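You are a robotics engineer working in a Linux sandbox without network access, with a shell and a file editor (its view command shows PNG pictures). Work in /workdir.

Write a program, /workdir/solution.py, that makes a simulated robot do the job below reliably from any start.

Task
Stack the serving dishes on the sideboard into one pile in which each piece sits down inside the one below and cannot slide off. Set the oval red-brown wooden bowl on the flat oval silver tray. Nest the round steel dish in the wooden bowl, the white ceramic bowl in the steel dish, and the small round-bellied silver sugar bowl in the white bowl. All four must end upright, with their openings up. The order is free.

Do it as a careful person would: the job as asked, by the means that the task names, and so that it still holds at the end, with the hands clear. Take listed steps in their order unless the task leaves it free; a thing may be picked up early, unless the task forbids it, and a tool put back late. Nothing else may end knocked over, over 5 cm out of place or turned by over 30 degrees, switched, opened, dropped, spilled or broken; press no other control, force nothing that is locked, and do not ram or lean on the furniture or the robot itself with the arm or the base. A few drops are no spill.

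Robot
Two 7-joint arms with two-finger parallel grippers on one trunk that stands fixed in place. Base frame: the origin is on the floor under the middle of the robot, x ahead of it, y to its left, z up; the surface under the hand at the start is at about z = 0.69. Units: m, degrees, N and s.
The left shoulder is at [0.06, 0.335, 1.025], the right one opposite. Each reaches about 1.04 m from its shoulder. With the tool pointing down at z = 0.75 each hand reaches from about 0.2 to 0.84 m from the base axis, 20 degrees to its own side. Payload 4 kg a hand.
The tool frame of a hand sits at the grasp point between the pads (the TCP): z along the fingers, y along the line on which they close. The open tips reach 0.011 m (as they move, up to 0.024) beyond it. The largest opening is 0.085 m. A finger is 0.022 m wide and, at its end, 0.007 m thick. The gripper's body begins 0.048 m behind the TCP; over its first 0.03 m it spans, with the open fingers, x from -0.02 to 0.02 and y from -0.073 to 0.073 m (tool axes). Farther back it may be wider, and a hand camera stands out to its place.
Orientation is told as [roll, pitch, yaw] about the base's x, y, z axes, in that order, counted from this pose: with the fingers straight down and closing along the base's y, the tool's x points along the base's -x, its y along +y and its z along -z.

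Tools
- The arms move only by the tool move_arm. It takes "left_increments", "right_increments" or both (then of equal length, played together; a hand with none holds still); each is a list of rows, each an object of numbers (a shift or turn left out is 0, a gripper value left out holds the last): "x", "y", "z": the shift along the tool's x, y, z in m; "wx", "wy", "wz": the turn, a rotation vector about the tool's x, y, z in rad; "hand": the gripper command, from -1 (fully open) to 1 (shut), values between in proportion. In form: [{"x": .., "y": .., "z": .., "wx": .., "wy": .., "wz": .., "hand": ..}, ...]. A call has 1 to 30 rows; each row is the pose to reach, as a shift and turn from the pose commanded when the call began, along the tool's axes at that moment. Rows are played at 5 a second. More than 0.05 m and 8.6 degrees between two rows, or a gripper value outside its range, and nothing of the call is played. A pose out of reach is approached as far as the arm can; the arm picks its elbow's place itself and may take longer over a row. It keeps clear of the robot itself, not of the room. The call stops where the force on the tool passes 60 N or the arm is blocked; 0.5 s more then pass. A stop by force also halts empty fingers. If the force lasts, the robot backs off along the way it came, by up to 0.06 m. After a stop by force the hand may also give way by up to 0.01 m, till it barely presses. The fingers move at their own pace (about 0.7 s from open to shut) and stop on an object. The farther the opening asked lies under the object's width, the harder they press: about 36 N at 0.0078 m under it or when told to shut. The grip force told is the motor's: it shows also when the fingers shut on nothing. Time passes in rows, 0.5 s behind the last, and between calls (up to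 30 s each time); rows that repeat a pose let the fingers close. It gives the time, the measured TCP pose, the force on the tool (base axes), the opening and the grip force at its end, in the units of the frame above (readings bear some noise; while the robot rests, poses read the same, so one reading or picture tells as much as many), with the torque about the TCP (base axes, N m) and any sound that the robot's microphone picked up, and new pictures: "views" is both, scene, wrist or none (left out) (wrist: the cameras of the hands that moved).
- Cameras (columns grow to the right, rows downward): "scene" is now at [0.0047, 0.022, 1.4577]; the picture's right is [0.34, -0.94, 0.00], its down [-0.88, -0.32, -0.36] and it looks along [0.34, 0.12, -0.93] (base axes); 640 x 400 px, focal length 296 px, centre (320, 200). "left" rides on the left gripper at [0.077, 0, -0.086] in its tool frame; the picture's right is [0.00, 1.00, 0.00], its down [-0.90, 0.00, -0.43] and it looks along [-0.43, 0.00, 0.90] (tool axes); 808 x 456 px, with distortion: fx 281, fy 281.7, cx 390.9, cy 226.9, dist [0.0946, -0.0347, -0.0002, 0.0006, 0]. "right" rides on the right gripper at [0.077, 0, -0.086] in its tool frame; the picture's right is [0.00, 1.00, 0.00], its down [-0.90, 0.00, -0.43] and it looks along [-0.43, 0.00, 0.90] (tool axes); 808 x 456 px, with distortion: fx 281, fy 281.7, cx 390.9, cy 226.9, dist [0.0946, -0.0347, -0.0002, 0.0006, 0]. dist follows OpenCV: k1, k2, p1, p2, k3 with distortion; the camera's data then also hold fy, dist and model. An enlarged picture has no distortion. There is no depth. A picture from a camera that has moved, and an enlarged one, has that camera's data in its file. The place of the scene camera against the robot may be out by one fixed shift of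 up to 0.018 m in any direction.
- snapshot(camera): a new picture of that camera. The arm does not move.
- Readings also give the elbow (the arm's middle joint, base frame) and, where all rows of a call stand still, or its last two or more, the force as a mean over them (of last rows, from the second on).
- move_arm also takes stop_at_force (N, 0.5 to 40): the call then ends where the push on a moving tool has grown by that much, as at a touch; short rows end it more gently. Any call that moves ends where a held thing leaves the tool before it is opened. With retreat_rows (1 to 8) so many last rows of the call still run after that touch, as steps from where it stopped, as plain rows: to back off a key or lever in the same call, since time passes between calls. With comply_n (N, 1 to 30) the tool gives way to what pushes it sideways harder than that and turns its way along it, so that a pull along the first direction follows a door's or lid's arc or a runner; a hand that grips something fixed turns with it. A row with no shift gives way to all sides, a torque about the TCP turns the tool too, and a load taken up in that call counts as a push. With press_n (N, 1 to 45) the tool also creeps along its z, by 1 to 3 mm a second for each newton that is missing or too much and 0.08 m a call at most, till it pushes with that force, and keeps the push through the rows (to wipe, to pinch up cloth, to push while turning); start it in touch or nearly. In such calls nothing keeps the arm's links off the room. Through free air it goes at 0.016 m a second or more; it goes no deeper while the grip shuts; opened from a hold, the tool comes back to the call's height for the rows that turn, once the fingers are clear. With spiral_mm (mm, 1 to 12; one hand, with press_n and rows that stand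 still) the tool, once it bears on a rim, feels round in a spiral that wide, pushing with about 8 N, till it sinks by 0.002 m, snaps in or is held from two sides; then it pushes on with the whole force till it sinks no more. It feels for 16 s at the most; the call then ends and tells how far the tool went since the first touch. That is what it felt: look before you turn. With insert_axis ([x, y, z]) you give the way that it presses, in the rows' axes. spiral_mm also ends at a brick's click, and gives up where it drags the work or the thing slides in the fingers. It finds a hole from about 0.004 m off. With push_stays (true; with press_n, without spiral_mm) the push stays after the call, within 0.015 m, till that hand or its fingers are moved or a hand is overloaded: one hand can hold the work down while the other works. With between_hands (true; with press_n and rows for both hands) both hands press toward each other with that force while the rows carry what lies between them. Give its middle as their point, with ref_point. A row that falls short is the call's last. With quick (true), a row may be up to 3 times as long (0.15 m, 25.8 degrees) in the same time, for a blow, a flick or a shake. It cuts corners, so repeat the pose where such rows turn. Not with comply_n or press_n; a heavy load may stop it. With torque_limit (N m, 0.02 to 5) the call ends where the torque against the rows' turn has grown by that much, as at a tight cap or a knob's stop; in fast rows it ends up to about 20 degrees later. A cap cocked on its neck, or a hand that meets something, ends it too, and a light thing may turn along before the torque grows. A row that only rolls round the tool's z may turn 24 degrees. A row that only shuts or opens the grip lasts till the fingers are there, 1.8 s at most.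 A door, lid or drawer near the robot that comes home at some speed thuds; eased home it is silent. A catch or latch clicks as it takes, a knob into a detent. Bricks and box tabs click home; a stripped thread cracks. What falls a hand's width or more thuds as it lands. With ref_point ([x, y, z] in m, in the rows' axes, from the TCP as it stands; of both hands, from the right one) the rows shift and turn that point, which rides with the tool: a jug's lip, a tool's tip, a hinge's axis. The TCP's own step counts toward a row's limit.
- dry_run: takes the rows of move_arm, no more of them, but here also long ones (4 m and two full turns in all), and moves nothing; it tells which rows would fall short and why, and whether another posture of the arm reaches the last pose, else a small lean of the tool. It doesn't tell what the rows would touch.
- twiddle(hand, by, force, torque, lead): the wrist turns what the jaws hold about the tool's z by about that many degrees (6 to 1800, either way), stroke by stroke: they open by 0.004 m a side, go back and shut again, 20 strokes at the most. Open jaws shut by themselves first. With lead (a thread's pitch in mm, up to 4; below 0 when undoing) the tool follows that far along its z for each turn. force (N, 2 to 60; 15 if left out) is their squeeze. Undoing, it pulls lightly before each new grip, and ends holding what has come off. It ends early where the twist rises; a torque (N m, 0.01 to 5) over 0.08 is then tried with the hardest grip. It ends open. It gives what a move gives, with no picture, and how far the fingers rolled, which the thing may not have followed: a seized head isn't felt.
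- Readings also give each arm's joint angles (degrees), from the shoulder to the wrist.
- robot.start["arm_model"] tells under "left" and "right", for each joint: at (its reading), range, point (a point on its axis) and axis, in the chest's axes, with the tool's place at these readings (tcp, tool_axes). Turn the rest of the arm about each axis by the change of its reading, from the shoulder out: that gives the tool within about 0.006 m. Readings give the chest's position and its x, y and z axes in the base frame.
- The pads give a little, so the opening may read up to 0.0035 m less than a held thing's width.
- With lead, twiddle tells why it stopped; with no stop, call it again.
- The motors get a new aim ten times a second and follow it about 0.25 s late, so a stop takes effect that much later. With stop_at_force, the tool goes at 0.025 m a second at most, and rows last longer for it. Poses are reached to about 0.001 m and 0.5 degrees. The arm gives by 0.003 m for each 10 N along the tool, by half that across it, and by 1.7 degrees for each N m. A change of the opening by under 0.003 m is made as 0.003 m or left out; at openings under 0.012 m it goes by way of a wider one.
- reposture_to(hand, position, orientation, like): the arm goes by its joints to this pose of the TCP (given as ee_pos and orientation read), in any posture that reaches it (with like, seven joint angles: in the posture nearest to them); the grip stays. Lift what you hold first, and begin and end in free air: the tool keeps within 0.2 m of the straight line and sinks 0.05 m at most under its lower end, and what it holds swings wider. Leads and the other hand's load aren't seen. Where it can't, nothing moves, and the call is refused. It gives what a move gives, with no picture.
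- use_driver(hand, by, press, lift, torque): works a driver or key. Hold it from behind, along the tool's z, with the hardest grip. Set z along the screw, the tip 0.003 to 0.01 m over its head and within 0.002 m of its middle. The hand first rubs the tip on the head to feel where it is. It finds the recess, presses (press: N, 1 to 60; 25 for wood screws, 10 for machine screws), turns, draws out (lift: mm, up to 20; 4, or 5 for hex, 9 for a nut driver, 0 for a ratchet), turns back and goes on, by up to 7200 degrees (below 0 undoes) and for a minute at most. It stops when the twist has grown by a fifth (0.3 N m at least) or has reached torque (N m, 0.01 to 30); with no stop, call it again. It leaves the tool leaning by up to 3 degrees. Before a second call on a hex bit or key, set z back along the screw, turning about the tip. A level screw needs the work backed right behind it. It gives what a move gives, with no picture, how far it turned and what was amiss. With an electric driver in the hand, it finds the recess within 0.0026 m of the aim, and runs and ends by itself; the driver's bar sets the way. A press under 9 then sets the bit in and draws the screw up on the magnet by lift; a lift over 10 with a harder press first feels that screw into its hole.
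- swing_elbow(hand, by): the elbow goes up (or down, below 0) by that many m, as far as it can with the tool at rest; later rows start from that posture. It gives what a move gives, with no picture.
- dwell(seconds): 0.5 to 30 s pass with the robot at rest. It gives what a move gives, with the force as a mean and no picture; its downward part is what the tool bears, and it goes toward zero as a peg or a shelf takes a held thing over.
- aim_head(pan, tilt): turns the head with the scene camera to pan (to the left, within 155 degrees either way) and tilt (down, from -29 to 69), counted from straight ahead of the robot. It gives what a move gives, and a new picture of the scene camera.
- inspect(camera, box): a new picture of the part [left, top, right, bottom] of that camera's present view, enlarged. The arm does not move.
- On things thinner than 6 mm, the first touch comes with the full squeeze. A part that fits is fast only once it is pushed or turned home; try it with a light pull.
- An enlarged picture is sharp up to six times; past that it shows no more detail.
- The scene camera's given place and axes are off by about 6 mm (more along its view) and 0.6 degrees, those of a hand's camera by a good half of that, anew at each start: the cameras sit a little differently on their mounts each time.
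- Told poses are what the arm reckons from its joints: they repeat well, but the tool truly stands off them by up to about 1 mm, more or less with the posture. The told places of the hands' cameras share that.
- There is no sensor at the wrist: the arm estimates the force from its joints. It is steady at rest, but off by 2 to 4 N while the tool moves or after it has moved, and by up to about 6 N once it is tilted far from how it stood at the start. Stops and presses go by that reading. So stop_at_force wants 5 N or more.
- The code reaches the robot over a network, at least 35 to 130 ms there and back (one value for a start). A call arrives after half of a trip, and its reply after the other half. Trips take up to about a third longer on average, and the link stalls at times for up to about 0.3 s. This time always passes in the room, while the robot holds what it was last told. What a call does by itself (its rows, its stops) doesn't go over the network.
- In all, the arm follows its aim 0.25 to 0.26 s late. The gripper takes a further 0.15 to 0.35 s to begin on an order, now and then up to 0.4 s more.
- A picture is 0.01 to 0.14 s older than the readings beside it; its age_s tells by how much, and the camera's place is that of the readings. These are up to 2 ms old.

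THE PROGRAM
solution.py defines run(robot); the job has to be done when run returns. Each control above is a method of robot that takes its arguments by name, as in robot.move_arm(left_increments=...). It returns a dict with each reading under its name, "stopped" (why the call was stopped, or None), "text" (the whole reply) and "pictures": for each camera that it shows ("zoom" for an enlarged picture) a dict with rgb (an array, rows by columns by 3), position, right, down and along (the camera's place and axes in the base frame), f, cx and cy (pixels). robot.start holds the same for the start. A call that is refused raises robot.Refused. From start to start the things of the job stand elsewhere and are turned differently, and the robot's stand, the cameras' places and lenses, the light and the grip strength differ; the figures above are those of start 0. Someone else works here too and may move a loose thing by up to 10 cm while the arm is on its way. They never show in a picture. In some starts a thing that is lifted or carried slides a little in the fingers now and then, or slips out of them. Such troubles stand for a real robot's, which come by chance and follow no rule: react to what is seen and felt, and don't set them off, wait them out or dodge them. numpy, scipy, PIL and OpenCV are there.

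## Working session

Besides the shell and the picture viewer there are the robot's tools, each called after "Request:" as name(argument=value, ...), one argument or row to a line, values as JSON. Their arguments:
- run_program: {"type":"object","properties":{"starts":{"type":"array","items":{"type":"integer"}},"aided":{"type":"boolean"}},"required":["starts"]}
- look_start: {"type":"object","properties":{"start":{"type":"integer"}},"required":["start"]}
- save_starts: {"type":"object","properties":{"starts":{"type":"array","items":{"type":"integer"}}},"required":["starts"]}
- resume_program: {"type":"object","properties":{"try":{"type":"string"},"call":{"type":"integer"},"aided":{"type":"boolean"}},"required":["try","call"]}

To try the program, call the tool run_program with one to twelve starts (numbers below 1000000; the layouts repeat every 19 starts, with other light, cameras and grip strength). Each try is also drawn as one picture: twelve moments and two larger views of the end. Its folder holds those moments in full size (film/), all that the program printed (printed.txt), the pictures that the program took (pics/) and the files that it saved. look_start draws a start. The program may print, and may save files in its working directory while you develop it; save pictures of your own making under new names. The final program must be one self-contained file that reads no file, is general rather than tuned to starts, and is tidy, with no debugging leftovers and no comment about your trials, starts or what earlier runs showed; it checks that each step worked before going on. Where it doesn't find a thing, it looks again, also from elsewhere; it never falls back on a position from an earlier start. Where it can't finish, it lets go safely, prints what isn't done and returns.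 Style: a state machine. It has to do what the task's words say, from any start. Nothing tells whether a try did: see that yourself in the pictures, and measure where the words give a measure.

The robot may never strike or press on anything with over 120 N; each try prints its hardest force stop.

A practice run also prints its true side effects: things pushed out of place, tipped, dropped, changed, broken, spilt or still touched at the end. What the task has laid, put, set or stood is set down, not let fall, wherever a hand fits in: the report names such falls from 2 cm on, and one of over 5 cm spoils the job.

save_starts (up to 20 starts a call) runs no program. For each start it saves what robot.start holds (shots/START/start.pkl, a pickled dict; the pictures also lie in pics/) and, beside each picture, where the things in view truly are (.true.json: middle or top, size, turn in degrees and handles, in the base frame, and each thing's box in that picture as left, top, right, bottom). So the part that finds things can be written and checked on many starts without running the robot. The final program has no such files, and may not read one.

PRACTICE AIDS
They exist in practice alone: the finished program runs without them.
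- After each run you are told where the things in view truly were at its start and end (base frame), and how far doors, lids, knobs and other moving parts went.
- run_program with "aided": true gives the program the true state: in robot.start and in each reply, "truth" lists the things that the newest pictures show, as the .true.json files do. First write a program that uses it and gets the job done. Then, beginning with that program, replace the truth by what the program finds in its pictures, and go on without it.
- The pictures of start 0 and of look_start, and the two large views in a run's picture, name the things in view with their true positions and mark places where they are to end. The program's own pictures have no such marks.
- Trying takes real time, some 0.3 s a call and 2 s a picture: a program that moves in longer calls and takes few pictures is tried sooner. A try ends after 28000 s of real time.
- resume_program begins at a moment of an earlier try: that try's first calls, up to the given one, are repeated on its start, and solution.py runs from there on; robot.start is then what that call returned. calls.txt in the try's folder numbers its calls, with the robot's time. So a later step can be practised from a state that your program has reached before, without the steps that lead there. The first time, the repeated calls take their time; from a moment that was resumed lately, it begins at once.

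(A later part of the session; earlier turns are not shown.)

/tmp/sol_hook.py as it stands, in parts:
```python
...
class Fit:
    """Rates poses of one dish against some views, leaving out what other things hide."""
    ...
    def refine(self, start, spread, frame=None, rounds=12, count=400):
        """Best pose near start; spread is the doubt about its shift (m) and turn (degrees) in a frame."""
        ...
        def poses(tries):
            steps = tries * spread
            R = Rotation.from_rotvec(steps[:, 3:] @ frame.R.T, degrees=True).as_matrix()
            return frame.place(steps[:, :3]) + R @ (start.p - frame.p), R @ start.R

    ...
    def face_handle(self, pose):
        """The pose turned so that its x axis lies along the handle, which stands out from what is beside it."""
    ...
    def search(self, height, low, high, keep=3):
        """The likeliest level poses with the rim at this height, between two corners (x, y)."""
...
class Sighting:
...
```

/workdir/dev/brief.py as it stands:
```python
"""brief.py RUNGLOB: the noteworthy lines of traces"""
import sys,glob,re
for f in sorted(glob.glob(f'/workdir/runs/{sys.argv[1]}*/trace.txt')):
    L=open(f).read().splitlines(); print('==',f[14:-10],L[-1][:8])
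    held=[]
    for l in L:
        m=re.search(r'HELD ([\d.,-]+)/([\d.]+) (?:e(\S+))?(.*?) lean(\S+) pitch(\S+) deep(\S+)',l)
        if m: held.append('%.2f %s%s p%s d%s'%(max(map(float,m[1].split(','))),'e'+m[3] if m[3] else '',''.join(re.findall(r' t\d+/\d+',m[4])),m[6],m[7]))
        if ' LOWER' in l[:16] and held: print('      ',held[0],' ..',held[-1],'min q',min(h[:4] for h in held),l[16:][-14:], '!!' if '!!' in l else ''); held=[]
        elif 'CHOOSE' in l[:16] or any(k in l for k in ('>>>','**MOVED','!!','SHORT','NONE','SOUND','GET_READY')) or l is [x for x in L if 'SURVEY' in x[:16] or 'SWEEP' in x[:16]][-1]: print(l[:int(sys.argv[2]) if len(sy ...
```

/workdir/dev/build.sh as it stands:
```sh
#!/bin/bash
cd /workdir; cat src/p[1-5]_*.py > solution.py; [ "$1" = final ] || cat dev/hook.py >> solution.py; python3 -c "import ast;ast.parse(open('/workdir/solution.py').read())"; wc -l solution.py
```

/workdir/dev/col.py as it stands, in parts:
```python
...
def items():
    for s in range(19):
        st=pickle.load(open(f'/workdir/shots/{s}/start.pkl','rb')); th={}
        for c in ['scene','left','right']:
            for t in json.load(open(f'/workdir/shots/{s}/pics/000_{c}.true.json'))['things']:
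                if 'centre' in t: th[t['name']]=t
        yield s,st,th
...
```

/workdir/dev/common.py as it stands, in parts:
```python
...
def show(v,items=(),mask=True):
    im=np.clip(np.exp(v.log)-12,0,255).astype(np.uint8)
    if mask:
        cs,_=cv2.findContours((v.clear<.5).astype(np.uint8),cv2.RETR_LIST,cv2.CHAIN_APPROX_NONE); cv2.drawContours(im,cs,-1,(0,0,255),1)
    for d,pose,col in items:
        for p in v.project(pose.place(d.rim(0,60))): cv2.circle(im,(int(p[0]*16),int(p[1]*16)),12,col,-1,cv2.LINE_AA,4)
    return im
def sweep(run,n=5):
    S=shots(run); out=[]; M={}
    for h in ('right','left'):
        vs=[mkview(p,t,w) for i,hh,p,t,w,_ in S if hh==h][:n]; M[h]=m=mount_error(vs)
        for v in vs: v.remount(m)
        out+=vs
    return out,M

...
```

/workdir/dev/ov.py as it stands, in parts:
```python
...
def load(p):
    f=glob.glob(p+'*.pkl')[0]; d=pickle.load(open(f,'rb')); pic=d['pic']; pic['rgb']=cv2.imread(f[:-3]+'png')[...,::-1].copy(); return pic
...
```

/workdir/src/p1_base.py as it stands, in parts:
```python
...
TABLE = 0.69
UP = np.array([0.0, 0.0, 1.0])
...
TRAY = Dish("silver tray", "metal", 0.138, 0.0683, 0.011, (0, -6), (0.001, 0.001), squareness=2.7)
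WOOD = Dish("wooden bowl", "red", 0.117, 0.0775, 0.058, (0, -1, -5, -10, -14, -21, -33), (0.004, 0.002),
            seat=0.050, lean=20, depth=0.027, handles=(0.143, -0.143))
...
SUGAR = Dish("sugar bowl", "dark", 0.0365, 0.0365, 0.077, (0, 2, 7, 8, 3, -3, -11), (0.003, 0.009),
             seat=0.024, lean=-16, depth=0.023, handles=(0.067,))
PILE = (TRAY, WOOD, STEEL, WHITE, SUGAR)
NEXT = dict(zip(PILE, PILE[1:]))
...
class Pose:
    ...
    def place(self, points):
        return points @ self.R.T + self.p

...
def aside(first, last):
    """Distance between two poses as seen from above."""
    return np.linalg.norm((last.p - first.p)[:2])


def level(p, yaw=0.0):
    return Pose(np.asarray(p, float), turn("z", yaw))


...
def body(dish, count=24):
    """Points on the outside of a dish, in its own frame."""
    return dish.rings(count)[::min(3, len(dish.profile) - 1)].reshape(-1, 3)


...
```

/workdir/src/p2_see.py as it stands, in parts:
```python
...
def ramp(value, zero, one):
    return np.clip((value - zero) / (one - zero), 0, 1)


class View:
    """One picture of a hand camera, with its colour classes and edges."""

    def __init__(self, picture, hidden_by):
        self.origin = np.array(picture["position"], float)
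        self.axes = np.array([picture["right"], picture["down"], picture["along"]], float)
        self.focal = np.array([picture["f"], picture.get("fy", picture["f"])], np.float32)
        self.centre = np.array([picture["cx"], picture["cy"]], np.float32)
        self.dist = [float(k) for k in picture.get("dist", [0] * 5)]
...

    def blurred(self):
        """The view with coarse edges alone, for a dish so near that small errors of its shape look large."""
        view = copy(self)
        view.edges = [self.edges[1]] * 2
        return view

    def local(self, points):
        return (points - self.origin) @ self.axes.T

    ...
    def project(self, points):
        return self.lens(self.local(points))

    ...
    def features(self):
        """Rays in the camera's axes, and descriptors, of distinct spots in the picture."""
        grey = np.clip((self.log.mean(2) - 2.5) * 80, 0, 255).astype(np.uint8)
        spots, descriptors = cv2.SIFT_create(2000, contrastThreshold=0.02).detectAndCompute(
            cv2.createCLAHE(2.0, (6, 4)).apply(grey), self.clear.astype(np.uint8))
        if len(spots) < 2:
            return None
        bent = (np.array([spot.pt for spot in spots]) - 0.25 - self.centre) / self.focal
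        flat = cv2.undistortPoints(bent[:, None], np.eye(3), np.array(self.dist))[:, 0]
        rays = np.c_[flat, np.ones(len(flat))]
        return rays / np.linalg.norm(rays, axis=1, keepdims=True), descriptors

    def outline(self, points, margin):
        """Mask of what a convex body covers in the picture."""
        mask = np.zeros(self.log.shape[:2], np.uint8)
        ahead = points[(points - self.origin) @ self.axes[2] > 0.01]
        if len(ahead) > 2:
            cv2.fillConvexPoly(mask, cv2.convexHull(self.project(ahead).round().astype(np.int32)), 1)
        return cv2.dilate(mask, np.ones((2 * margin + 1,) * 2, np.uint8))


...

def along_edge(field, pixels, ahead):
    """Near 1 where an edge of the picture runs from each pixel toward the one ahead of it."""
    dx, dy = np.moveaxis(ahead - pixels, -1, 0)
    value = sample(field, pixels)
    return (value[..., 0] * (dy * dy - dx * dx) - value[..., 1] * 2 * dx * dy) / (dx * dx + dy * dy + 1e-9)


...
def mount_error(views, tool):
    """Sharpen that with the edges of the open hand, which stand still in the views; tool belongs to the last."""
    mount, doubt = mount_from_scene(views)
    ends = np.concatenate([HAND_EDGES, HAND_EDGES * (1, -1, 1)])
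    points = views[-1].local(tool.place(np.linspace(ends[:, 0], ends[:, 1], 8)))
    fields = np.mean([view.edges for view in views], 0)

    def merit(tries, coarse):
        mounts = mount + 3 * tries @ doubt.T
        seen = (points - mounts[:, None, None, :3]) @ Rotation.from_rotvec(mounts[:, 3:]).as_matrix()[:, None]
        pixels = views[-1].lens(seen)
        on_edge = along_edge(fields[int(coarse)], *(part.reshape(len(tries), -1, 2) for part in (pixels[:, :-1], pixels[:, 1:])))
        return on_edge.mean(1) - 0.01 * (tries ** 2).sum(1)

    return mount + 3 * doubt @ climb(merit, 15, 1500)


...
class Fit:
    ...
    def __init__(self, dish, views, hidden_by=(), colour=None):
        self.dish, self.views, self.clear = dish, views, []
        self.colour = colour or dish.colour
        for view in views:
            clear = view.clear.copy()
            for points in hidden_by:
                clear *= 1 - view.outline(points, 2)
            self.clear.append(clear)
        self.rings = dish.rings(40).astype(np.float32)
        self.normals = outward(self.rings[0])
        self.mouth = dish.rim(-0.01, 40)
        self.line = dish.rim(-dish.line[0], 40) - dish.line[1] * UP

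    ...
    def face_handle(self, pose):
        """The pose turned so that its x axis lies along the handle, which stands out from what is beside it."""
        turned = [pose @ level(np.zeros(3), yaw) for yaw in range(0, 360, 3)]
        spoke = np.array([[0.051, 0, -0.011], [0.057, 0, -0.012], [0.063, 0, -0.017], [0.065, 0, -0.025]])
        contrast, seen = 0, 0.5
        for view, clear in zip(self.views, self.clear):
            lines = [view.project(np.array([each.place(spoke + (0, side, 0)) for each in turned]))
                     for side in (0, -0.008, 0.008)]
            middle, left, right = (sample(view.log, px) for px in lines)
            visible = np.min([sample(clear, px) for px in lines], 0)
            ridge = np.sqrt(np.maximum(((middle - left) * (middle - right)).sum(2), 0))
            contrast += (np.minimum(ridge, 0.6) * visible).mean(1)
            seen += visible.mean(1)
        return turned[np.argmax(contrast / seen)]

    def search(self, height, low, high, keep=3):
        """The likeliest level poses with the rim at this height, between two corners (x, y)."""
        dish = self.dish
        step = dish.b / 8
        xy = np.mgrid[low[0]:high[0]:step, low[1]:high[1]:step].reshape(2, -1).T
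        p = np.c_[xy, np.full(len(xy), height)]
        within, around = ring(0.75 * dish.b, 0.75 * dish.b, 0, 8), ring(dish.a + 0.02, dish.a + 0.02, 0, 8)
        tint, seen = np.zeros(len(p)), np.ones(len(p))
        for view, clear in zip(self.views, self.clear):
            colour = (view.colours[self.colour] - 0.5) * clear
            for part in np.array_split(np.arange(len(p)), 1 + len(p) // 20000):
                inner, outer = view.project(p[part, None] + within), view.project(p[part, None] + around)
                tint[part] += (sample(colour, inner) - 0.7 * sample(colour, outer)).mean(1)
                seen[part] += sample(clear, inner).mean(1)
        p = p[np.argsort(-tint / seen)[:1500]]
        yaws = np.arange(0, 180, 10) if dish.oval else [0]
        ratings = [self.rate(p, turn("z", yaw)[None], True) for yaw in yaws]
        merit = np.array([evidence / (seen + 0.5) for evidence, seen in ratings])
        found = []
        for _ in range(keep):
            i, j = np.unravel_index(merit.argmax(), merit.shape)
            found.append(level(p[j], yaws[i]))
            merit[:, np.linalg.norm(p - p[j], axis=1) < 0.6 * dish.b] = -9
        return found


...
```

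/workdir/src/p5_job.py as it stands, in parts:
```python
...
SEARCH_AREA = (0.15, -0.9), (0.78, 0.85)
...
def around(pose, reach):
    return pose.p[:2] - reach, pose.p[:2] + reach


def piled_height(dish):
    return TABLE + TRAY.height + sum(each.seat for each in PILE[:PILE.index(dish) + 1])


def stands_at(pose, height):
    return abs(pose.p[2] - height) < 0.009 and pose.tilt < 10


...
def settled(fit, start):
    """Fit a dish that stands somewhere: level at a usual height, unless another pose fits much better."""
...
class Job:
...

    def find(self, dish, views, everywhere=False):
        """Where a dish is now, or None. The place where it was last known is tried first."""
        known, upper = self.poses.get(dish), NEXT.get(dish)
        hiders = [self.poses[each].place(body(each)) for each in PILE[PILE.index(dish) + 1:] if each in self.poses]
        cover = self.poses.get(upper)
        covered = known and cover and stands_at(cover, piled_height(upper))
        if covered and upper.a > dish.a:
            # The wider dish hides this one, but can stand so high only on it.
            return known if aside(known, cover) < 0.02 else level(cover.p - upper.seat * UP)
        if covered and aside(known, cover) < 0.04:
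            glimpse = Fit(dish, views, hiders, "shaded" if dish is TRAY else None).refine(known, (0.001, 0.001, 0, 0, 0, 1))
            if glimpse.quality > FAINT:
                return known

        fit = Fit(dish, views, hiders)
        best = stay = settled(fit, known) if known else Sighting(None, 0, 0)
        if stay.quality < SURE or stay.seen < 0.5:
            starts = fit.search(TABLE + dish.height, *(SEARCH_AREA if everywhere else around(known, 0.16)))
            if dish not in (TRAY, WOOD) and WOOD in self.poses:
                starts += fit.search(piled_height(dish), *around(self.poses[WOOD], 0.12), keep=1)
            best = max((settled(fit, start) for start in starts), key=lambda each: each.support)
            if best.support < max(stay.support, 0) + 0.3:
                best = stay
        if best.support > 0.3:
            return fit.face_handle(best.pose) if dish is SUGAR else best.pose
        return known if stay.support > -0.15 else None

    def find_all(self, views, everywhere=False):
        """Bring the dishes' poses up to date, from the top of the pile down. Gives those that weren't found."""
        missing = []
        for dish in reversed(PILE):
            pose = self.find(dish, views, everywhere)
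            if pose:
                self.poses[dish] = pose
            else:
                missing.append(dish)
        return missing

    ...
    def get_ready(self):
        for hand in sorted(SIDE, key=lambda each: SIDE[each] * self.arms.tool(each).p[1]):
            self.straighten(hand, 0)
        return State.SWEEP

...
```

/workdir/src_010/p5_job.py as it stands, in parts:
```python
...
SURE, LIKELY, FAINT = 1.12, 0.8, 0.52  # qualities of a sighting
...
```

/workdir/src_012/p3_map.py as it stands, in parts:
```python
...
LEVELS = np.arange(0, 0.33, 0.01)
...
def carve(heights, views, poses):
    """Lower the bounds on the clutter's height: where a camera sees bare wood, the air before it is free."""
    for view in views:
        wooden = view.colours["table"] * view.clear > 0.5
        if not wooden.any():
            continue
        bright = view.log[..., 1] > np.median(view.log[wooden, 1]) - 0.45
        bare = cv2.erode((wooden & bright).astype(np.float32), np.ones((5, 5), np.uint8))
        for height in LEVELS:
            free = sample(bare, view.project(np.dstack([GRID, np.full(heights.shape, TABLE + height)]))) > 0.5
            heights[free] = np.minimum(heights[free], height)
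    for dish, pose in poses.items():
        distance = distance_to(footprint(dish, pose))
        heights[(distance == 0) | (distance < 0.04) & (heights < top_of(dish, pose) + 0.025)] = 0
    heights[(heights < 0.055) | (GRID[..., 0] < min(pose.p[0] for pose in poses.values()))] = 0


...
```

```bash
cd /workdir; python3 - <<'E'
p='src/p5_job.py'; s=open(p).read()
a=s.index("    def find(self"); b=s.index("    def find_all(")
s=s[:a]+'''    def find(self, dish, views, everywhere=False):
        """Where a dish is now, or None. It may stand under the next one of the pile."""
        known, upper = self.poses.get(dish), NEXT.get(dish)
        hiders = [self.poses[each].place(body(each)) for each in PILE[PILE.index(dish) + 1:] if each in self.poses]
        cover = self.poses.get(upper)
        if not (known and cover and stands_at(cover, piled_height(upper))):
            return self.find_bare(Fit(dish, views, hiders), everywhere)
        if upper.a > dish.a:
            # The wider dish hides this one, but can stand so high only on it.
            return known if aside(known, cover) < 0.02 else level(cover.p - upper.seat * UP)
        edge = Fit(dish, views, hiders, "shaded" if dish is TRAY else None)
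        under = edge.refine(level([*cover.p[:2], piled_height(dish)], known.yaw), (0.008, 0.008, 0, 0, 0, 5))
        if aside(known, cover) < 0.04:
            stay = edge.refine(known, (0.001, 0.001, 0, 0, 0, 1))
            if under.quality > max(stay.quality + 0.2, LIKELY):
                return under.pose
            if stay.quality > FAINT:
                return known
        return self.find_bare(Fit(dish, views, hiders), everywhere) or (under.pose if under.quality > LIKELY else None)

    def find_bare(self, fit, everywhere):
        """Where a dish stands in the open, or None. The place where it was last known is tried first."""
        dish, known = fit.dish, self.poses.get(fit.dish)
        best = stay = settled(fit, known) if known else Sighting(None, 0, 0)
        if stay.quality < SURE or stay.seen < 0.5:
            starts = fit.search(TABLE + dish.height, *(SEARCH_AREA if everywhere else around(known, 0.16)))
            if dish not in (TRAY, WOOD) and WOOD in self.poses:
                starts += fit.search(piled_height(dish), *around(self.poses[WOOD], 0.12), keep=1)
            best = max((settled(fit, start) for start in starts), key=lambda each: each.support)
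            if best.support < max(stay.support, 0) + 0.3:
                best = stay
        if best.support > 0.3:
            return fit.face_handle(best.pose) if dish is SUGAR else best.pose
        return known if stay.support > -0.15 else None

'''+s[b:]
open(p,'w').write(s)
E
dev/build.sh
```

```text
1212 solution.py
```

Request:
run_program(
  starts=[39,40,41,42,43,44,45,46,47,48,49,50],
  aided=true,
)

```text
start 39: the simulator could not run this start; take another

start 40: the program ran to its end; ended at 430 s after 158 calls; force stops 0; side effects: none; picture: runs/017_start40/film.png
truly, at the start (base frame, m): wooden bowl middle [0.334, -0.183, 0.719], turned -88.0 degrees; silver tray middle [0.364, 0.237, 0.695], turned -85.0 degrees; steel parts dish middle [0.358, -0.51, 0.711], turned -58.0 degrees; wooden bowl top [0.334, -0.183, 0.698], turned -88.0 degrees; water bowl middle [0.606, -0.483, 0.719], turned -140.0 degrees; parts dish top [0.358, -0.51, 0.704], turned -58.0 degrees; silver sugar bowl middle [0.365, 0.482, 0.729], turned 11.0 degrees; water bowl top [0.606, -0.483, 0.695], turned -140.0 degrees; top left small parts cabinet drawer middle [0.559, -0.675, 0.938], slid to 0.0 (shut 0.0, open 0.125); second left small parts cabinet drawer middle [0.559, -0.675, 0.865], slid to 0.0 (shut 0.0, open 0.125); top second small parts cabinet drawer middle [0.559, -0.772, 0.938], slid to 0.0 (shut 0.0, open 0.125); third left small parts cabinet drawer middle [0.559, -0.675, 0.792], slid to 0.0 (shut 0.0, open 0.125); second second small parts cabinet drawer middle [0.559, -0.772, 0.865], slid to 0.0 (shut 0.0, open 0.125); bottom left small parts cabinet drawer middle [0.559, -0.675, 0.719], slid to 0.0 (shut 0.0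, open 0.125); third second small parts cabinet drawer middle [0.559, -0.772, 0.792], slid to 0.0 (shut 0.0, open 0.125); sealed napkin carton middle [0.538, 0.085, 0.764], turned -87.0 degrees
truly, at the end (base frame, m): wooden bowl middle [0.365, 0.237, 0.722], turned -85.0 degrees; silver tray middle [0.364, 0.237, 0.695], turned -85.0 degrees; steel parts dish middle [0.365, 0.235, 0.737], turned -37.0 degrees; wooden bowl top [0.365, 0.237, 0.701], turned -85.0 degrees; water bowl middle [0.365, 0.235, 0.76], turned -86.0 degrees; parts dish top [0.365, 0.235, 0.73], turned -37.0 degrees; silver sugar bowl middle [0.374, 0.232, 0.774], turned 4.0 degrees; water bowl top [0.365, 0.234, 0.735], turned -86.0 degrees; loudspeaker middle [0.549, 0.364, 0.825], turned -93.0 degrees; speaker volume knob middle [0.455, 0.399, 0.736], turned to 0.0 degrees (shut 0.0, open 270.0); pepper shaker middle [0.552, -0.331, 0.734], turned -90.0 degrees; salt shaker middle [0.564, -0.281, 0.734], turned -90.0 degrees
truly, parts that move: top left small parts cabinet drawer slides from 0 (shut) to 125 (open) mm: 0 at the start, 0 to 0 on the way, 0 at the end; second left small parts cabinet drawer slides from 0 (shut) to 125 (open) mm: 0 at the start, 0 to 0 on the way, 0 at the end; top second small parts cabinet drawer slides from 0 (shut) to 125 (open) mm: 0 at the start, 0 to 0 on the way, 0 at the end; third left small parts cabinet drawer slides from 0 (shut) to 125 (open) mm: 0 at the start, 0 to 0 on the way, 0 at the end; second second small parts cabinet drawer slides from 0 (shut) to 125 (open) mm: 0 at the start, 0 to 0 on the way, 0 at the end; bottom left small parts cabinet drawer slides from 0 (shut) to 125 (open) mm: 0 at the start, 0 to 0 on the way, 0 at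 the end; third second small parts cabinet drawer slides from 0 (shut) to 125 (open) mm: 0 at the start, 0 to 0 on the way, 0 at the end; speaker volume knob turns from 0 (shut) to 270 (open) degrees: 0 at the start, 0 to 0 on the way, 0 at the end
The pile is complete.

start 41: the program did not end by itself; ended at 60 s after 24 calls; force stops 0; side effects: none; picture: runs/017_start41/film.png
truly, at the start (base frame, m): wooden bowl middle [0.394, -0.199, 0.719], turned -98.0 degrees; silver tray middle [0.381, 0.126, 0.695], turned -92.0 degrees; steel parts dish middle [0.342, -0.552, 0.711], turned -145.0 degrees; wooden bowl top [0.394, -0.199, 0.698], turned -98.0 degrees; water bowl middle [0.561, -0.587, 0.719], turned 104.0 degrees; parts dish top [0.342, -0.552, 0.704], turned -145.0 degrees; silver sugar bowl middle [0.36, 0.429, 0.729], turned 35.0 degrees; water bowl top [0.561, -0.587, 0.695], turned 104.0 degrees; top left small parts cabinet drawer middle [0.559, -0.725, 0.938], slid to 0.0 (shut 0.0, open 0.125); second left small parts cabinet drawer middle [0.559, -0.725, 0.865], slid to 0.0 (shut 0.0, open 0.125); third left small parts cabinet drawer middle [0.559, -0.725, 0.792], slid to 0.0 (shut 0.0, open 0.125); top second small parts cabinet drawer middle [0.559, -0.822, 0.938], slid to 0.0 (shut 0.0, open 0.125); second second small parts cabinet drawer middle [0.559, -0.822, 0.865], slid to 0.0 (shut 0.0, open 0.125); bottom left small parts cabinet drawer middle [0.559, -0.725, 0.719], slid to 0.0 (shut 0.0, open 0.125); pepper shaker middle [0.552, -0.381, 0.734], turned -90.0 degrees; third second small parts cabinet drawer middle [0.559, -0.822, 0.792], slid to 0.0 (shut 0.0, open 0.125)
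truly, at the end (base frame, m): wooden bowl middle [0.394, -0.199, 0.719], turned -98.0 degrees; silver tray middle [0.381, 0.126, 0.695], turned -92.0 degrees; steel parts dish middle [0.342, -0.552, 0.711], turned -145.0 degrees; wooden bowl top [0.394, -0.199, 0.698], turned -98.0 degrees; water bowl middle [0.561, -0.587, 0.719], turned 104.0 degrees; parts dish top [0.342, -0.552, 0.704], turned -145.0 degrees; silver sugar bowl middle [0.36, 0.429, 0.729], turned 35.0 degrees; water bowl top [0.561, -0.587, 0.695], turned 104.0 degrees; loudspeaker middle [0.549, 0.314, 0.825], turned -93.0 degrees; speaker volume knob middle [0.455, 0.349, 0.736], turned to 0.0 degrees (shut 0.0, open 270.0); pepper shaker middle [0.552, -0.381, 0.734], turned -90.0 degrees; salt shaker middle [0.564, -0.331, 0.734], turned -90.0 degrees
truly, parts that move: top left small parts cabinet drawer slides from 0 (shut) to 125 (open) mm: 0 at the start, 0 to 0 on the way, 0 at the end; second left small parts cabinet drawer slides from 0 (shut) to 125 (open) mm: 0 at the start, 0 to 0 on the way, 0 at the end; third left small parts cabinet drawer slides from 0 (shut) to 125 (open) mm: 0 at the start, 0 to 0 on the way, 0 at the end; top second small parts cabinet drawer slides from 0 (shut) to 125 (open) mm: 0 at the start, 0 to 0 on the way, 0 at the end; second second small parts cabinet drawer slides from 0 (shut) to 125 (open) mm: 0 at the start, 0 to 0 on the way, 0 at the end; bottom left small parts cabinet drawer slides from 0 (shut) to 125 (open) mm: 0 at the start, 0 to 0 on the way, 0 at the end; third second small parts cabinet drawer slides from 0 (shut) to 125 (open) mm: 0 at the start, 0 to 0 on the way, 0 at the end; speaker volume knob turns from 0 (shut) to 270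 (open) degrees: 0 at the start, 0 to 0 on the way, 0 at the end

start 42: the simulator could not run this start; take another

start 43: the simulator could not run this start; take another

start 44: the simulator could not run this start; take another

start 45: the simulator could not run this start; take another

start 46: the simulator could not run this start; take another

start 47: the program ran to its end; ended at 478 s after 182 calls; force stops 0; side effects: none; picture: runs/017_start47/film.png
truly, at the start (base frame, m): wooden bowl middle [0.285, -0.095, 0.719], turned 87.0 degrees; silver tray middle [0.331, 0.226, 0.695], turned -92.0 degrees; steel parts dish middle [0.349, -0.398, 0.711], turned -83.0 degrees; wooden bowl top [0.285, -0.095, 0.698], turned 87.0 degrees; water bowl middle [0.544, -0.436, 0.719], turned -178.0 degrees; parts dish top [0.349, -0.398, 0.704], turned -83.0 degrees; silver sugar bowl middle [0.347, 0.59, 0.729], turned 4.0 degrees; water bowl top [0.544, -0.436, 0.695], turned -178.0 degrees; top left small parts cabinet drawer middle [0.509, -0.625, 0.938], slid to 0.0 (shut 0.0, open 0.125); second left small parts cabinet drawer middle [0.509, -0.625, 0.865], slid to 0.0 (shut 0.0, open 0.125); top second small parts cabinet drawer middle [0.509, -0.722, 0.938], slid to 0.0 (shut 0.0, open 0.125); sealed napkin carton middle [0.488, 0.135, 0.764], turned -87.0 degrees; second second small parts cabinet drawer middle [0.509, -0.722, 0.865], slid to 0.0 (shut 0.0, open 0.125); third left small parts cabinet drawer middle [0.509, -0.625, 0.792], slid to 0.0 (shut 0.0, open 0.125); napkin stand middle [0.488, 0.14, 0.767], turned -87.0 degrees; candle lantern middle [0.55, -0.097, 0.792], turned -86.0 degrees
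truly, at the end (base frame, m): wooden bowl middle [0.334, 0.226, 0.722], turned -90.0 degrees; silver tray middle [0.331, 0.226, 0.695], turned -92.0 degrees; steel parts dish middle [0.334, 0.224, 0.738], turned -101.0 degrees; wooden bowl top [0.334, 0.226, 0.701], turned -90.0 degrees; water bowl middle [0.333, 0.227, 0.765], turned -114.0 degrees; parts dish top [0.334, 0.224, 0.731], turned -101.0 degrees; silver sugar bowl middle [0.34, 0.225, 0.779], turned 3.0 degrees; water bowl top [0.333, 0.227, 0.74], turned -114.0 degrees; loudspeaker middle [0.499, 0.414, 0.825], turned -93.0 degrees; speaker volume knob middle [0.405, 0.449, 0.736], turned to 0.0 degrees (shut 0.0, open 270.0); sealed napkin carton middle [0.488, 0.135, 0.764], turned -87.0 degrees; pepper shaker middle [0.502, -0.281, 0.734], turned -90.0 degrees; top left small parts cabinet drawer middle [0.509, -0.625, 0.938], slid to 0.0 (shut 0.0, open 0.125); salt shaker middle [0.514, -0.231, 0.734], turned -90.0 degrees; napkin stand middle [0.488, 0.14, 0.767], turned -87.0 degrees; second left small parts cabinet drawer middle [0.509, -0.625, 0.865], slid to 0.0 (shut 0.0, open 0.125)
truly, parts that move: top left small parts cabinet drawer slides from 0 (shut) to 125 (open) mm: 0 at the start, 0 to 0 on the way, 0 at the end; second left small parts cabinet drawer slides from 0 (shut) to 125 (open) mm: 0 at the start, 0 to 0 on the way, 0 at the end; top second small parts cabinet drawer slides from 0 (shut) to 125 (open) mm: 0 at the start, 0 to 0 on the way, 0 at the end; second second small parts cabinet drawer slides from 0 (shut) to 125 (open) mm: 0 at the start, 0 to 0 on the way, 0 at the end; third left small parts cabinet drawer slides from 0 (shut) to 125 (open) mm: 0 at the start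, 0 to 0 on the way, 0 at the end; third second small parts cabinet drawer slides from 0 (shut) to 125 (open) mm: 0 at the start, 0 to 0 on the way, 0 at the end; bottom left small parts cabinet drawer slides from 0 (shut) to 125 (open) mm: 0 at the start, 0 to 0 on the way, 0 at the end; second third small parts cabinet drawer slides from 0 (shut) to 125 (open) mm: 0 at the start, 0 to 0 on the way, 0 at the end
The steel dish isn't where it was.
The pile is complete.

start 48: the simulator could not run this start; take another

start 49: the program ran to its end; ended at 480 s after 176 calls; force stops 0; side effects: none; picture: runs/017_start49/film.png
truly, at the start (base frame, m): wooden bowl middle [0.371, -0.197, 0.719], turned 0.0 degrees; silver tray middle [0.326, 0.238, 0.695], turned -89.0 degrees; steel parts dish middle [0.317, -0.465, 0.711], turned -89.0 degrees; wooden bowl top [0.371, -0.197, 0.698], turned 0.0 degrees; water bowl middle [0.596, -0.544, 0.719], turned 50.0 degrees; parts dish top [0.317, -0.465, 0.704], turned -89.0 degrees; silver sugar bowl middle [0.32, 0.446, 0.729], turned 174.0 degrees; water bowl top [0.596, -0.544, 0.695], turned 50.0 degrees; top left small parts cabinet drawer middle [0.559, -0.674, 0.938], slid to 0.0 (shut 0.0, open 0.125); second left small parts cabinet drawer middle [0.559, -0.674, 0.865], slid to 0.0 (shut 0.0, open 0.125); top second small parts cabinet drawer middle [0.559, -0.771, 0.938], slid to 0.0 (shut 0.0, open 0.125); second second small parts cabinet drawer middle [0.559, -0.771, 0.865], slid to 0.0 (shut 0.0, open 0.125); third left small parts cabinet drawer middle [0.559, -0.674, 0.792], slid to 0.0 (shut 0.0, open 0.125); moth sticker middle [0.315, -0.005, 0.691], its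 own corners [[0.31, 0.041, 0.69], [0.27, -0.017, 0.69], [0.319, -0.051, 0.69], [0.359, 0.006, 0.69]], 100% lying open; sealed napkin carton middle [0.537, 0.085, 0.764], turned -87.0 degrees; top third small parts cabinet drawer middle [0.559, -0.868, 0.938], slid to 0.0 (shut 0.0, open 0.125)
truly, at the end (base frame, m): wooden bowl middle [0.325, 0.243, 0.722], turned 94.0 degrees; silver tray middle [0.326, 0.238, 0.695], turned -89.0 degrees; steel parts dish middle [0.325, 0.244, 0.737], turned -89.0 degrees; wooden bowl top [0.325, 0.243, 0.701], turned 94.0 degrees; water bowl middle [0.325, 0.245, 0.763], turned -154.0 degrees; parts dish top [0.326, 0.244, 0.73], turned -89.0 degrees; silver sugar bowl middle [0.318, 0.243, 0.777], turned 166.0 degrees; water bowl top [0.325, 0.245, 0.739], turned -154.0 degrees; loudspeaker middle [0.549, 0.364, 0.825], turned -93.0 degrees; speaker volume knob middle [0.455, 0.399, 0.736], turned to 0.0 degrees (shut 0.0, open 270.0); pepper shaker middle [0.552, -0.33, 0.734], turned -90.0 degrees; salt shaker middle [0.564, -0.281, 0.734], turned -90.0 degrees
truly, parts that move: top left small parts cabinet drawer slides from 0 (shut) to 125 (open) mm: 0 at the start, 0 to 0 on the way, 0 at the end; second left small parts cabinet drawer slides from 0 (shut) to 125 (open) mm: 0 at the start, 0 to 0 on the way, 0 at the end; top second small parts cabinet drawer slides from 0 (shut) to 125 (open) mm: 0 at the start, 0 to 0 on the way, 0 at the end; second second small parts cabinet drawer slides from 0 (shut) to 125 (open) mm: 0 at the start, 0 to 0 on the way, 0 at the end; third left small parts cabinet drawer slides from 0 (shut) to 125 (open) mm: 0 at the start, 0 to 0 on the way, 0 at the end; top third small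 parts cabinet drawer slides from 0 (shut) to 125 (open) mm: 0 at the start, 0 to 0 on the way, 0 at the end; third second small parts cabinet drawer slides from 0 (shut) to 125 (open) mm: 0 at the start, 0 to 0 on the way, 0 at the end; speaker volume knob turns from 0 (shut) to 270 (open) degrees: 0 at the start, 0 to 0 on the way, 0 at the end
The wooden bowl isn't where it was.
The pile is complete.

start 50: the simulator could not run this start; take another
```

```bash
cd /workdir; free -m; df -h /workdir /tmp | cat; du -sh runs data; ls runs | grep 017; ls -la runs/017_start41; cat runs/017_start41/printed.txt; tail -3 runs/017_start41/calls.txt | cut -c1-200; cat runs/017_start41/trace.txt; cat /sys/fs/cgroup/memory.max /sys/fs/cgroup/memory.events 2>/dev/null; ps aux --sort=-rss | head -5
```

```text
               total        used        free      shared  buff/cache   available
Mem:            3984         366        3299          13         542        3618
Swap:              0           0           0
Filesystem      Size  Used Avail Use% Mounted on
/dev/vda        252G  6.3G   75G   8% /
/dev/vda        252G  6.3G   75G   8% /
3.2G	runs
1.2G	data
017_start39
017_start40
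017_start41
017_start42
017_start43
017_start44
017_start45
017_start46
017_start47
017_start48
017_start49
017_start50
total 1484
drwxr-xr-x  4 agent agent    4096 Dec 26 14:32 .
drwxr-xr-x 65 agent agent    4096 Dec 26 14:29 ..
-rw-r--r--  1 agent agent     453 Jan  1  1970 calls.txt
drwxr-xr-x  2 agent agent    4096 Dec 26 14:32 film
-rw-r--r--  1 agent agent 1436629 Jan  1  1970 film.png
drwxr-xr-x  2 agent agent    4096 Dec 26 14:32 pics
-rw-r--r--  1 agent agent       0 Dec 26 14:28 printed.txt
-rw-r--r--  1 agent agent   58645 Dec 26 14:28 solution.py
-rw-r--r--  1 agent agent       0 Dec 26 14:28 trace.txt
22 55.1 s snapshot
23 59.8 s move_arm
24 59.8 s snapshot
USER       PID %CPU %MEM    VSZ   RSS TTY      STAT START   TIME COMMAND
root         1  0.5  0.3  65668 13776 ?        S<Ll 09:30   1:37 /process_api --firecracker-init --addr 0.0.0.0:2024 --max-ws-buffer-size 32768 --block-local-connections --log-vsock-port 5002 --control-vsock-port 5001 --listen-vsock-port 2024 --tcp-readiness-only --auth-required
agent    29924  0.0  0.1   7112  4224 ?        R    14:51   0:00 ps aux --sort=-rss
agent    29908  0.0  0.0   6032  3244 ?        S    14:51   0:00 bash /dev/fd/3
```

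```bash
cd /workdir; python dev/brief.py 017_start4[079] 200 | grep -v CHOOSE; head -3 runs/017_start40/trace.txt | cut -c1-100; cat dev/replay.py
```

```text
== 017_start40 158 429s
       1.32 e2,1,1 t1/1 p1 d25  .. 1.30 e0,1,0 t0/1 p0 d26 min q 1.21 w0.0056 Fz1 
       1.11 e0,1,0 t1/1 p0 d22  .. 1.52 e-1,0,0 p0 d22 min q 1.11 w0.0048 Fz0 
       1.13 e2,-1,0 t1/1 p0 d24  .. 1.55 e2,1,1 t1/0 p1 d25 min q 1.13 w0.0029 Fz0 
       0.92 e0,0,-1 t1/1 p-0 d22  .. 1.16 e0,2,0 t1/2 p-0 d23 min q 0.92 w0.0100 Fz3 
158 429s SURVEY sugar 1.08/3.4 0.55/3.4 0.55/3.6 0.46/3.2 1.09/3.4 e-1,0,1 t0/1 y3 | white c1.36 c1.33 e1,-1,0 t0/1 | steel  e0,0,1 t0/1 | wood c0.79 c0.76 e0,-2,0 y2 | tray c0.91 c1.03 e0,0,1
== 017_start47 182 477s
       1.35 e-1,-2,0 t1/1 p1 d25  .. 1.52 e0,1,0 t1/1 p2 d24 min q 1.24 w0.0052 Fz4 
 69 226s REACH  0.40/0.9 e28,-68,0 | **MOVED@68 steel parts dish [0.349, -0.398, 0.711]->[0.316, -0.317, 0.711] yaw -83.0->-83.0 tilt 0 | >>> The steel dish isn't where it was.
       1.38 e-2,0,0 t2/2 p1 d23  .. 1.51 e-1,1,1 t4/4 p4 d8 min q 1.38 w0.0029 Fz2 
       0.93 e5,-3,-1 t1/0 p-0 d25  .. 1.70 e1,-1,-1 t1/0 p2 d20 min q 0.93  | w0.0029 Fz1 !!
       1.00 e1,0,0 t3/0 p-1 d23  .. 1.21 e1,1,0 t3/2 p-0 d20 min q 1.00 | w0.0096 Fz-0 !!
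182 477s SURVEY sugar 0.99/3.4 0.56/3.7 0.49/3.3 0.56/3.8 0.99/3.4 e-2,1,-4 t0/1 y-9 | white c1.02 c1.01 e1,-1,-5 t0/1 | steel  e0,2,0 t0/2 | wood c0.87 c0.83 e0,-1,0 y0 | tray c0.98 c1.07 e1,0,1
== 017_start49 176 479s
 31 143s REACH  1.39/0.7 e-6,1,0 y-6 | **MOVED@30 wooden bowl [0.371, -0.197, 0.719]->[0.388, -0.222, 0.719] yaw 0.0->0.0 tilt 0 | >>> The wooden bowl isn't where it was.
       1.34 e-3,-3,0 t1/1 p0 d25  .. 1.52 e3,-4,-2 t4/4 p5 d21 min q 1.34 w0.0052 Fz-4 
       1.17 e-1,1,0 t2/2 p0 d22  .. 1.38 e0,0,1 p0 d22 min q 1.17 w0.0052 Fz-1 
       1.17 e-2,-1,0 t1/0 p-1 d25  .. 1.69 e1,0,1 t1/2 p1 d24 min q 1.17 | w0.0029 Fz-3 !!
       0.82 e1,-2,-2 t1/0 p-0 d20  .. 1.23 e1,0,1 t8/6 p-1 d21 min q 0.82 | w0.0081 Fz-4 !!
       1.18 e0,0,2 t4/2 p-1 d19  .. 1.18 e0,0,2 t4/2 p-1 d19 min q 1.18 | w0.0081 Fz-4 !!
176 479s SURVEY sugar 1.02/3.4 0.54/3.1 0.51/3.2 0.47/3.4 1.03/3.4 e2,-1,-2 y-7 | white c1.09 c1.03 e1,-3,-3 | steel  e2,1,1 t0/1 | wood c0.86 c0.85 e1,1,0 y-4 | tray c0.95 c1.00 e1,0,1
 24  66s SWEEP  sugar 1.26/4.8 0.64/6.6 0.60/4.5 e0,1,-1 y1 | white 1.64/3.9 1.16/4.5 1.64/3.9 e0,-1
 28 137s CHOOSE right wood->tray side 138->144 yaw -111->-105
 33 149s REACH  1.49/0.8 e-2,-3,0 y-3 | 1.23/0.7 e0,-3,0 y-1
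"""replay.py RUN [-v]: replays a run's replies through the present code and traces it against the truth."""
exec(open('/workdir/dev/common.py').read())
class Diverged(BaseException): pass
class Replay:
    class Refused(Exception): pass
    def __init__(s,run):
        s.log=pickle.load(open(f'/workdir/runs/{run}/log.pkl','rb')); s.i=0; s.truth={}; s.t=0; s.start=s.dec(s.log[0][2])
    def dec(s,rep):
        rep=dict(rep); rep['pictures']={c:{**p,'rgb':cv2.imdecode(np.frombuffer(p['rgb'],np.uint8),1)} for c,p in rep['pictures'].items()}
        s.t=rep.get('t',s.t)
        for t in rep.get('truth') or []:
            if 'centre' in t:
                o=s.truth.get(t['name']); s.truth[t['name']]=t
                if o and t['name'] not in s.busy and np.linalg.norm(np.subtract(o['centre'],t['centre']))>0.006: print('      ** moved',t['name'],o['centre'],'->',t['centre'],'yaw',o.get('yaw'),t.get('yaw'),'tilt',t.get('tilt'),'call',s.i)
        if rep.get('stopped'): print('      !! call',s.i,rep['stopped'][:110])
        return rep
    busy=()
    def __getattr__(s,name):
        def g(**kw):
            s.i+=1
            while name!='dry_run' and s.i<len(s.log) and s.log[s.i][0]=='dry_run': s.i+=1
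            if s.i>=len(s.log) or s.log[s.i][0]!=name or kw.get('camera')!=s.log[s.i][1].get('camera'): raise Diverged(f'{s.i} {name}')
            rep=s.dec(s.log[s.i][2])
            if name=='dry_run' and 'short' in rep['text']: print('      dry:',rep['text'][:150])
            return rep
        return g
def tpose(d,t):
    return true_pose(d,t)
def errtxt(d,s,R):
    t=R.truth.get(TN[d]); p=s.pose
    if not t: return '?'
    tp=true_pose(d,t); c=p.p-p.R[:,2]*d.height/2+UP*d.height/2; e=(c-tp.p)*1000
    return 'q%.2f/%.1f e[%.0f %.0f %.0f] t%.0f/%s'%(s.quality,s.seen,*e,p.tilt,t.get('tilt'))+(' y%.0f'%wrapped(p.yaw-tp.yaw,180) if d.oval else '')
def trace(run,level_=1,on=None):
    R=Replay(run); j=Job(R); out=[]; held=[]
    ref0=Rim.refine; set0=Job.settled; depth=[0]
    def ref(s,*a,**k):
        r=ref0(s,*a,**k)
        if not depth[0]: held.append((r.quality,'HELD '+errtxt(s.dish,r,R),s,r))
        return r
    def sett(s,rim,start):
        depth[0]+=1; r=set0(s,rim,start); depth[0]-=1
        e=errtxt(rim.dish,r,R); t=R.truth.get(TN[rim.dish])
        if t and np.linalg.norm(r.pose.p-true_pose(rim.dish,t).p)>0.03:
            if r.quality>0.85: out.append('%s FALSE q%.2f/%.1f @%.2f,%.2f'%(rim.dish.name[:5],r.quality,r.seen,*r.pose.p[:2]))
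        else: out.append(rim.dish.name[:5].replace('silve','tray')+' '+e)
        on and on('settled',R,j,rim,r)
        return r
    Rim.refine=ref; Job.settled=sett
    st=State.GET_READY
    try:
        while st is not State.END:
            i0=R.i; out.clear(); R.busy=(TN[j.errand.dish],) if j.errand and st.name in('GRIP','CARRY','LOWER','RELEASE') else ()
            nx=getattr(j,st.name.lower())()
            e=j.errand
            if held:
                b=max(held,key=lambda h:h[0]); out.insert(0,b[1]+' (%s)'%' '.join('%.2f'%h[0] for h in held)); on and on('held',R,j,b[2],b[3]); held.clear()
            if st.name=='CHOOSE' and e and nx.name=='REACH': out.append('%s %s->%s yaw %.0f->%.0f'%(e.hand,e.dish.name,e.base and e.base.name,sum(wrist_twist(e.hand,j.poses[e.dish]@e.held.inverse())),sum(wrist_twist(e.hand,e.target@e.held.inverse()))))
            if st.name in('GRIP','LOWER'): out.append('w %.4f F %s'%(j.arms.opening(e.hand),j.arms.readings[e.hand+'_wrist_force']))
            if level_ and (out or level_>1): print('%3d %3.0fs %-7s'%(R.i,R.t,st.name),' | '.join(dict.fromkeys(out)))
            st=nx
    except Diverged as e: print('diverged at',e,st.name,' | '.join(out))
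    finally: Rim.refine=ref0; Job.settled=set0
    return R,j
if __name__=='__main__':
    for r in sys.argv[1:]: print('==',r); trace(r)
```

```bash
cd /workdir; cp -r src src_017; python3 - <<'E'
p='src/p2_see.py'; s=open(p).read()
def rep(a,b):
    global s
    assert s.count(a)==1,(s.count(a),a); s=s.replace(a,b)
a=s.index("class View:"); b=s.index("    def blurred(")
s=s[:a]+'''def packed(image):
    """An image with values from -1 to 1, in one byte each."""
    return np.rint(127 * np.clip(image, -1, 1) + 128).astype(np.uint8)


def unpacked(image):
    return (image.astype(np.float32) - 128) / 127


def sample(image, pixels):
    """The values of a packed image at some pixels; zero outside it."""
    return unpacked(cv2.remap(image, pixels, None, cv2.INTER_LINEAR, borderValue=(128, 128, 128)))


def colour_classes(log):
    """How well each pixel of a logarithmic picture fits each colour, from 0 to 1."""
    r, g, b = cv2.split(cv2.GaussianBlur(log, (0, 0), 1.0))
    red, yellow = r - g, g - b
    table = ramp(yellow, 0.55, 0.8) * ramp(red, 0.62, 0.52)
    table_light = float(np.average(g, weights=table * np.exp(2 * g) + 1))
    return {"shaded": 1 - table,
            "red": ramp(red, 0.38, 0.52) * ramp(red - yellow, -0.35, -0.1),
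            "metal": ramp(yellow, 0.8, 0.6) * ramp(red, 0.42, 0.3) * ramp(g, 2.9, 3.4),
            "white": ramp(red + yellow, 0.5, 0.3) * ramp(g, 4.3, 4.8),
            "dark": ramp(g - table_light, -0.3, -0.65)}


def edge_field(log, blur):
    """Edge direction as a double angle; its length is near 1 on the crest of an edge."""
    smooth = cv2.GaussianBlur(log, (0, 0), blur)
    gx, gy = (cv2.Scharr(smooth, -1, *order, scale=1 / 32) for order in ((1, 0), (0, 1)))
    xx, yy, xy = ((first * second).sum(2) for first, second in ((gx, gx), (gy, gy), (gx, gy)))
    strength = np.sqrt(xx + yy) + 1e-6
    crest = cv2.dilate(strength, np.ones((5, 5), np.uint8)) + 0.03 / (1 + blur)
    return np.dstack([xx - yy, 2 * xy]) / (strength * crest)[..., None]


class View:
    """One picture of a hand camera, as packed images of its tones, colours, edges and of what no hand hides."""

    def __init__(self, picture, hidden_by):
        self.origin = np.array(picture["position"], float)
        self.axes = np.array([picture["right"], picture["down"], picture["along"]], float)
        self.focal = np.array([picture["f"], picture.get("fy", picture["f"])], np.float32)
        self.centre = np.array([picture["cx"], picture["cy"]], np.float32)
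        self.dist = [float(k) for k in picture.get("dist", [0] * 5)]
        log = np.log(cv2.GaussianBlur(picture["rgb"].astype(np.float32), (0, 0), 0.7) + 12)
        self.tones = packed((log - 4.1) / 1.6)
        self.colours = {name: packed(image) for name, image in colour_classes(log).items()}
        self.edges = [packed(edge_field(log, blur)) for blur in (0.6, 2.0)]
        self.clear = packed(np.ones(log.shape[:2]))
        self.clear = self.clear_of(hidden_by, 6)

'''+s[b:]
a=s.index("    def outline(self"); b=s.index("def along_edge(")
s=s[:a]+'''    def clear_of(self, bodies, margin):
        """The clear part of the picture, less what some convex bodies cover."""
        covered = np.zeros_like(self.clear)
        for points in bodies:
            ahead = points[self.local(points)[:, 2] > 0.01]
            if len(ahead) > 2:
                cv2.fillConvexPoly(covered, cv2.convexHull(self.project(ahead).round().astype(np.int32)), 1)
        return np.where(cv2.dilate(covered, np.ones((2 * margin + 1,) * 2, np.uint8)), packed(0), self.clear)

    def bare_wood(self):
        """A packed image of where the sideboard's top shows."""
        wooden = (unpacked(self.colours["shaded"]) < 0.5) & (unpacked(self.clear) > 0)
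        green = unpacked(self.tones[..., 1])
        bright = green > (np.median(green[wooden]) - 0.28 if wooden.any() else 1)
        return cv2.erode(packed(wooden & bright), np.ones((5, 5), np.uint8))


'''+s[b:]
rep('''        grey = np.clip((self.log.mean(2) - 2.5) * 80, 0, 255).astype(np.uint8)
        spots, descriptors = cv2.SIFT_create(2000, contrastThreshold=0.02).detectAndCompute(
            cv2.createCLAHE(2.0, (6, 4)).apply(grey), self.clear.astype(np.uint8))
''','''        grey = cv2.createCLAHE(2.0, (6, 4)).apply(self.tones.mean(2).astype(np.uint8))
        spots, descriptors = cv2.SIFT_create(2000, contrastThreshold=0.02).detectAndCompute(grey, self.clear - packed(0))
''')
rep("fields = np.mean([view.edges for view in views], 0)","fields = np.mean([view.edges for view in views], 0).round().astype(np.uint8)")
rep('''        self.dish, self.views, self.clear = dish, views, []
        self.colour = colour or dish.colour
        for view in views:
            clear = view.clear.copy()
            for points in hidden_by:
                clear *= 1 - view.outline(points, 2)
            self.clear.append(clear)
''','''        self.dish, self.views, self.colour = dish, views, colour or dish.colour
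        self.clear = [view.clear_of(hidden_by, 2) for view in views]
''')
rep("sample(view.log, px)","sample(view.tones, px)")
rep("np.minimum(ridge, 0.6)","np.minimum(ridge, 0.375)")
rep("colour = (view.colours[self.colour] - 0.5) * clear","colour = packed((unpacked(view.colours[self.colour]) - 0.5) * unpacked(clear))")
open(p,'w').write(s)
p='src/p3_map.py'; s=open(p).read()
a=s.index('        wooden = view.colours["table"]'); b=s.index("        for height in LEVELS:\n            free")
s=s[:a]+"        bare = view.bare_wood()\n"+s[b:]
open(p,'w').write(s)
p='dev/common.py'; s=open(p).read()
s=s.replace("np.exp(v.log)-12","np.exp(unpacked(v.tones)*1.6+4.1)-12").replace("(v.clear<.5)","(v.clear<200)")
open(p,'w').write(s)
E
python3 dev/mem.py 017_start40 62
cat > dev/cmp.py <<'E'
import sys,pickle,numpy as np,cv2
out={}
for src in ('src_017','src'):
    G={'__name__':'__main__'}; exec(''.join(open('/workdir/%s/p%s.py'%(src,n)).read() for n in ('1_base','2_see','3_map','4_arms','5_job')),G)
    class R:
        class Refused(Exception): pass
        def __init__(s,run): s.log=pickle.load(open(f'/workdir/runs/{run}/log.pkl','rb'))[:30]; s.i=0; s.start=s.dec(s.log[0][2])
        def dec(s,rep): return {**rep,'pictures':{c:{**p,'rgb':cv2.imdecode(np.frombuffer(p['rgb'],np.uint8),1)} for c,p in rep['pictures'].items()}}
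        def __getattr__(s,name):
            def g(**kw): s.i+=1; assert s.log[s.i][0]==name; return s.dec(s.log[s.i][2])
            return g
    j=G['Job'](R(sys.argv[1])); j.get_ready(); j.sweep(); out[src]=j
a,b=out.values()
print(sys.argv[1],[np.round((a.mounts[h]-b.mounts[h])*1e3,1).tolist() for h in a.mounts],[(np.round((p.p-q.p)*1e3,1).tolist()[:2],round(p.yaw-q.yaw)) for p,q in zip(a.poses.values(),b.poses.values())],'clutter',(abs(a.clutter-b.clutter)>.015).sum(),(a.clutter==0).sum())
E
python3 dev/cmp.py 017_start47 & python3 dev/cmp.py 017_start49; wait
```

```text
imports 83/83 MB cpu 1s
log 102/115 MB cpu 1s
4 GET_READY 105/123 MB cpu 1s
    mount_from_scene 149/218 MB cpu 2s
    mount_error 168/218 MB cpu 3s
    mount_from_scene 177/249 MB cpu 5s
    mount_error 192/249 MB cpu 5s
    find_all 197/249 MB cpu 26s
    carve 198/249 MB cpu 27s
24 SWEEP 171/249 MB cpu 27s
28 CHOOSE 165/249 MB cpu 29s
33 REACH 165/249 MB cpu 29s
35 GRIP 165/249 MB cpu 29s
38 CARRY 165/249 MB cpu 29s
41 CARRY 165/249 MB cpu 30s
43 CARRY 165/249 MB cpu 31s
44 LOWER 165/249 MB cpu 31s
49 RELEASE 165/249 MB cpu 31s
    find_all 176/249 MB cpu 33s
    carve 176/249 MB cpu 33s
56 SURVEY 176/249 MB cpu 33s
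59 CHOOSE 201/249 MB cpu 35s
diverged 62 snapshot
017_start49 [[-0.0, 0.0, -0.0, 0.1, 0.0, 0.0], [0.0, -0.0, 0.0, -0.4, -0.0, 0.4]] [([0.0, 0.0], 0), ([-0.0, 0.0], 0), ([0.1, -0.2], 0), ([-0.1, -0.1], 0), ([0.0, 0.2], 0)] clutter 47 45218
017_start47 [[0.0, -0.0, -0.0, -0.0, -0.1, 0.2], [0.0, 0.0, 0.0, 0.1, -0.1, -0.0]] [([0.0, 0.0], 0), ([-0.0, -0.0], 0), ([-0.0, 0.0], 0), ([0.0, 0.0], 0), ([0.0, -0.0], 0)] clutter 46 40757
```

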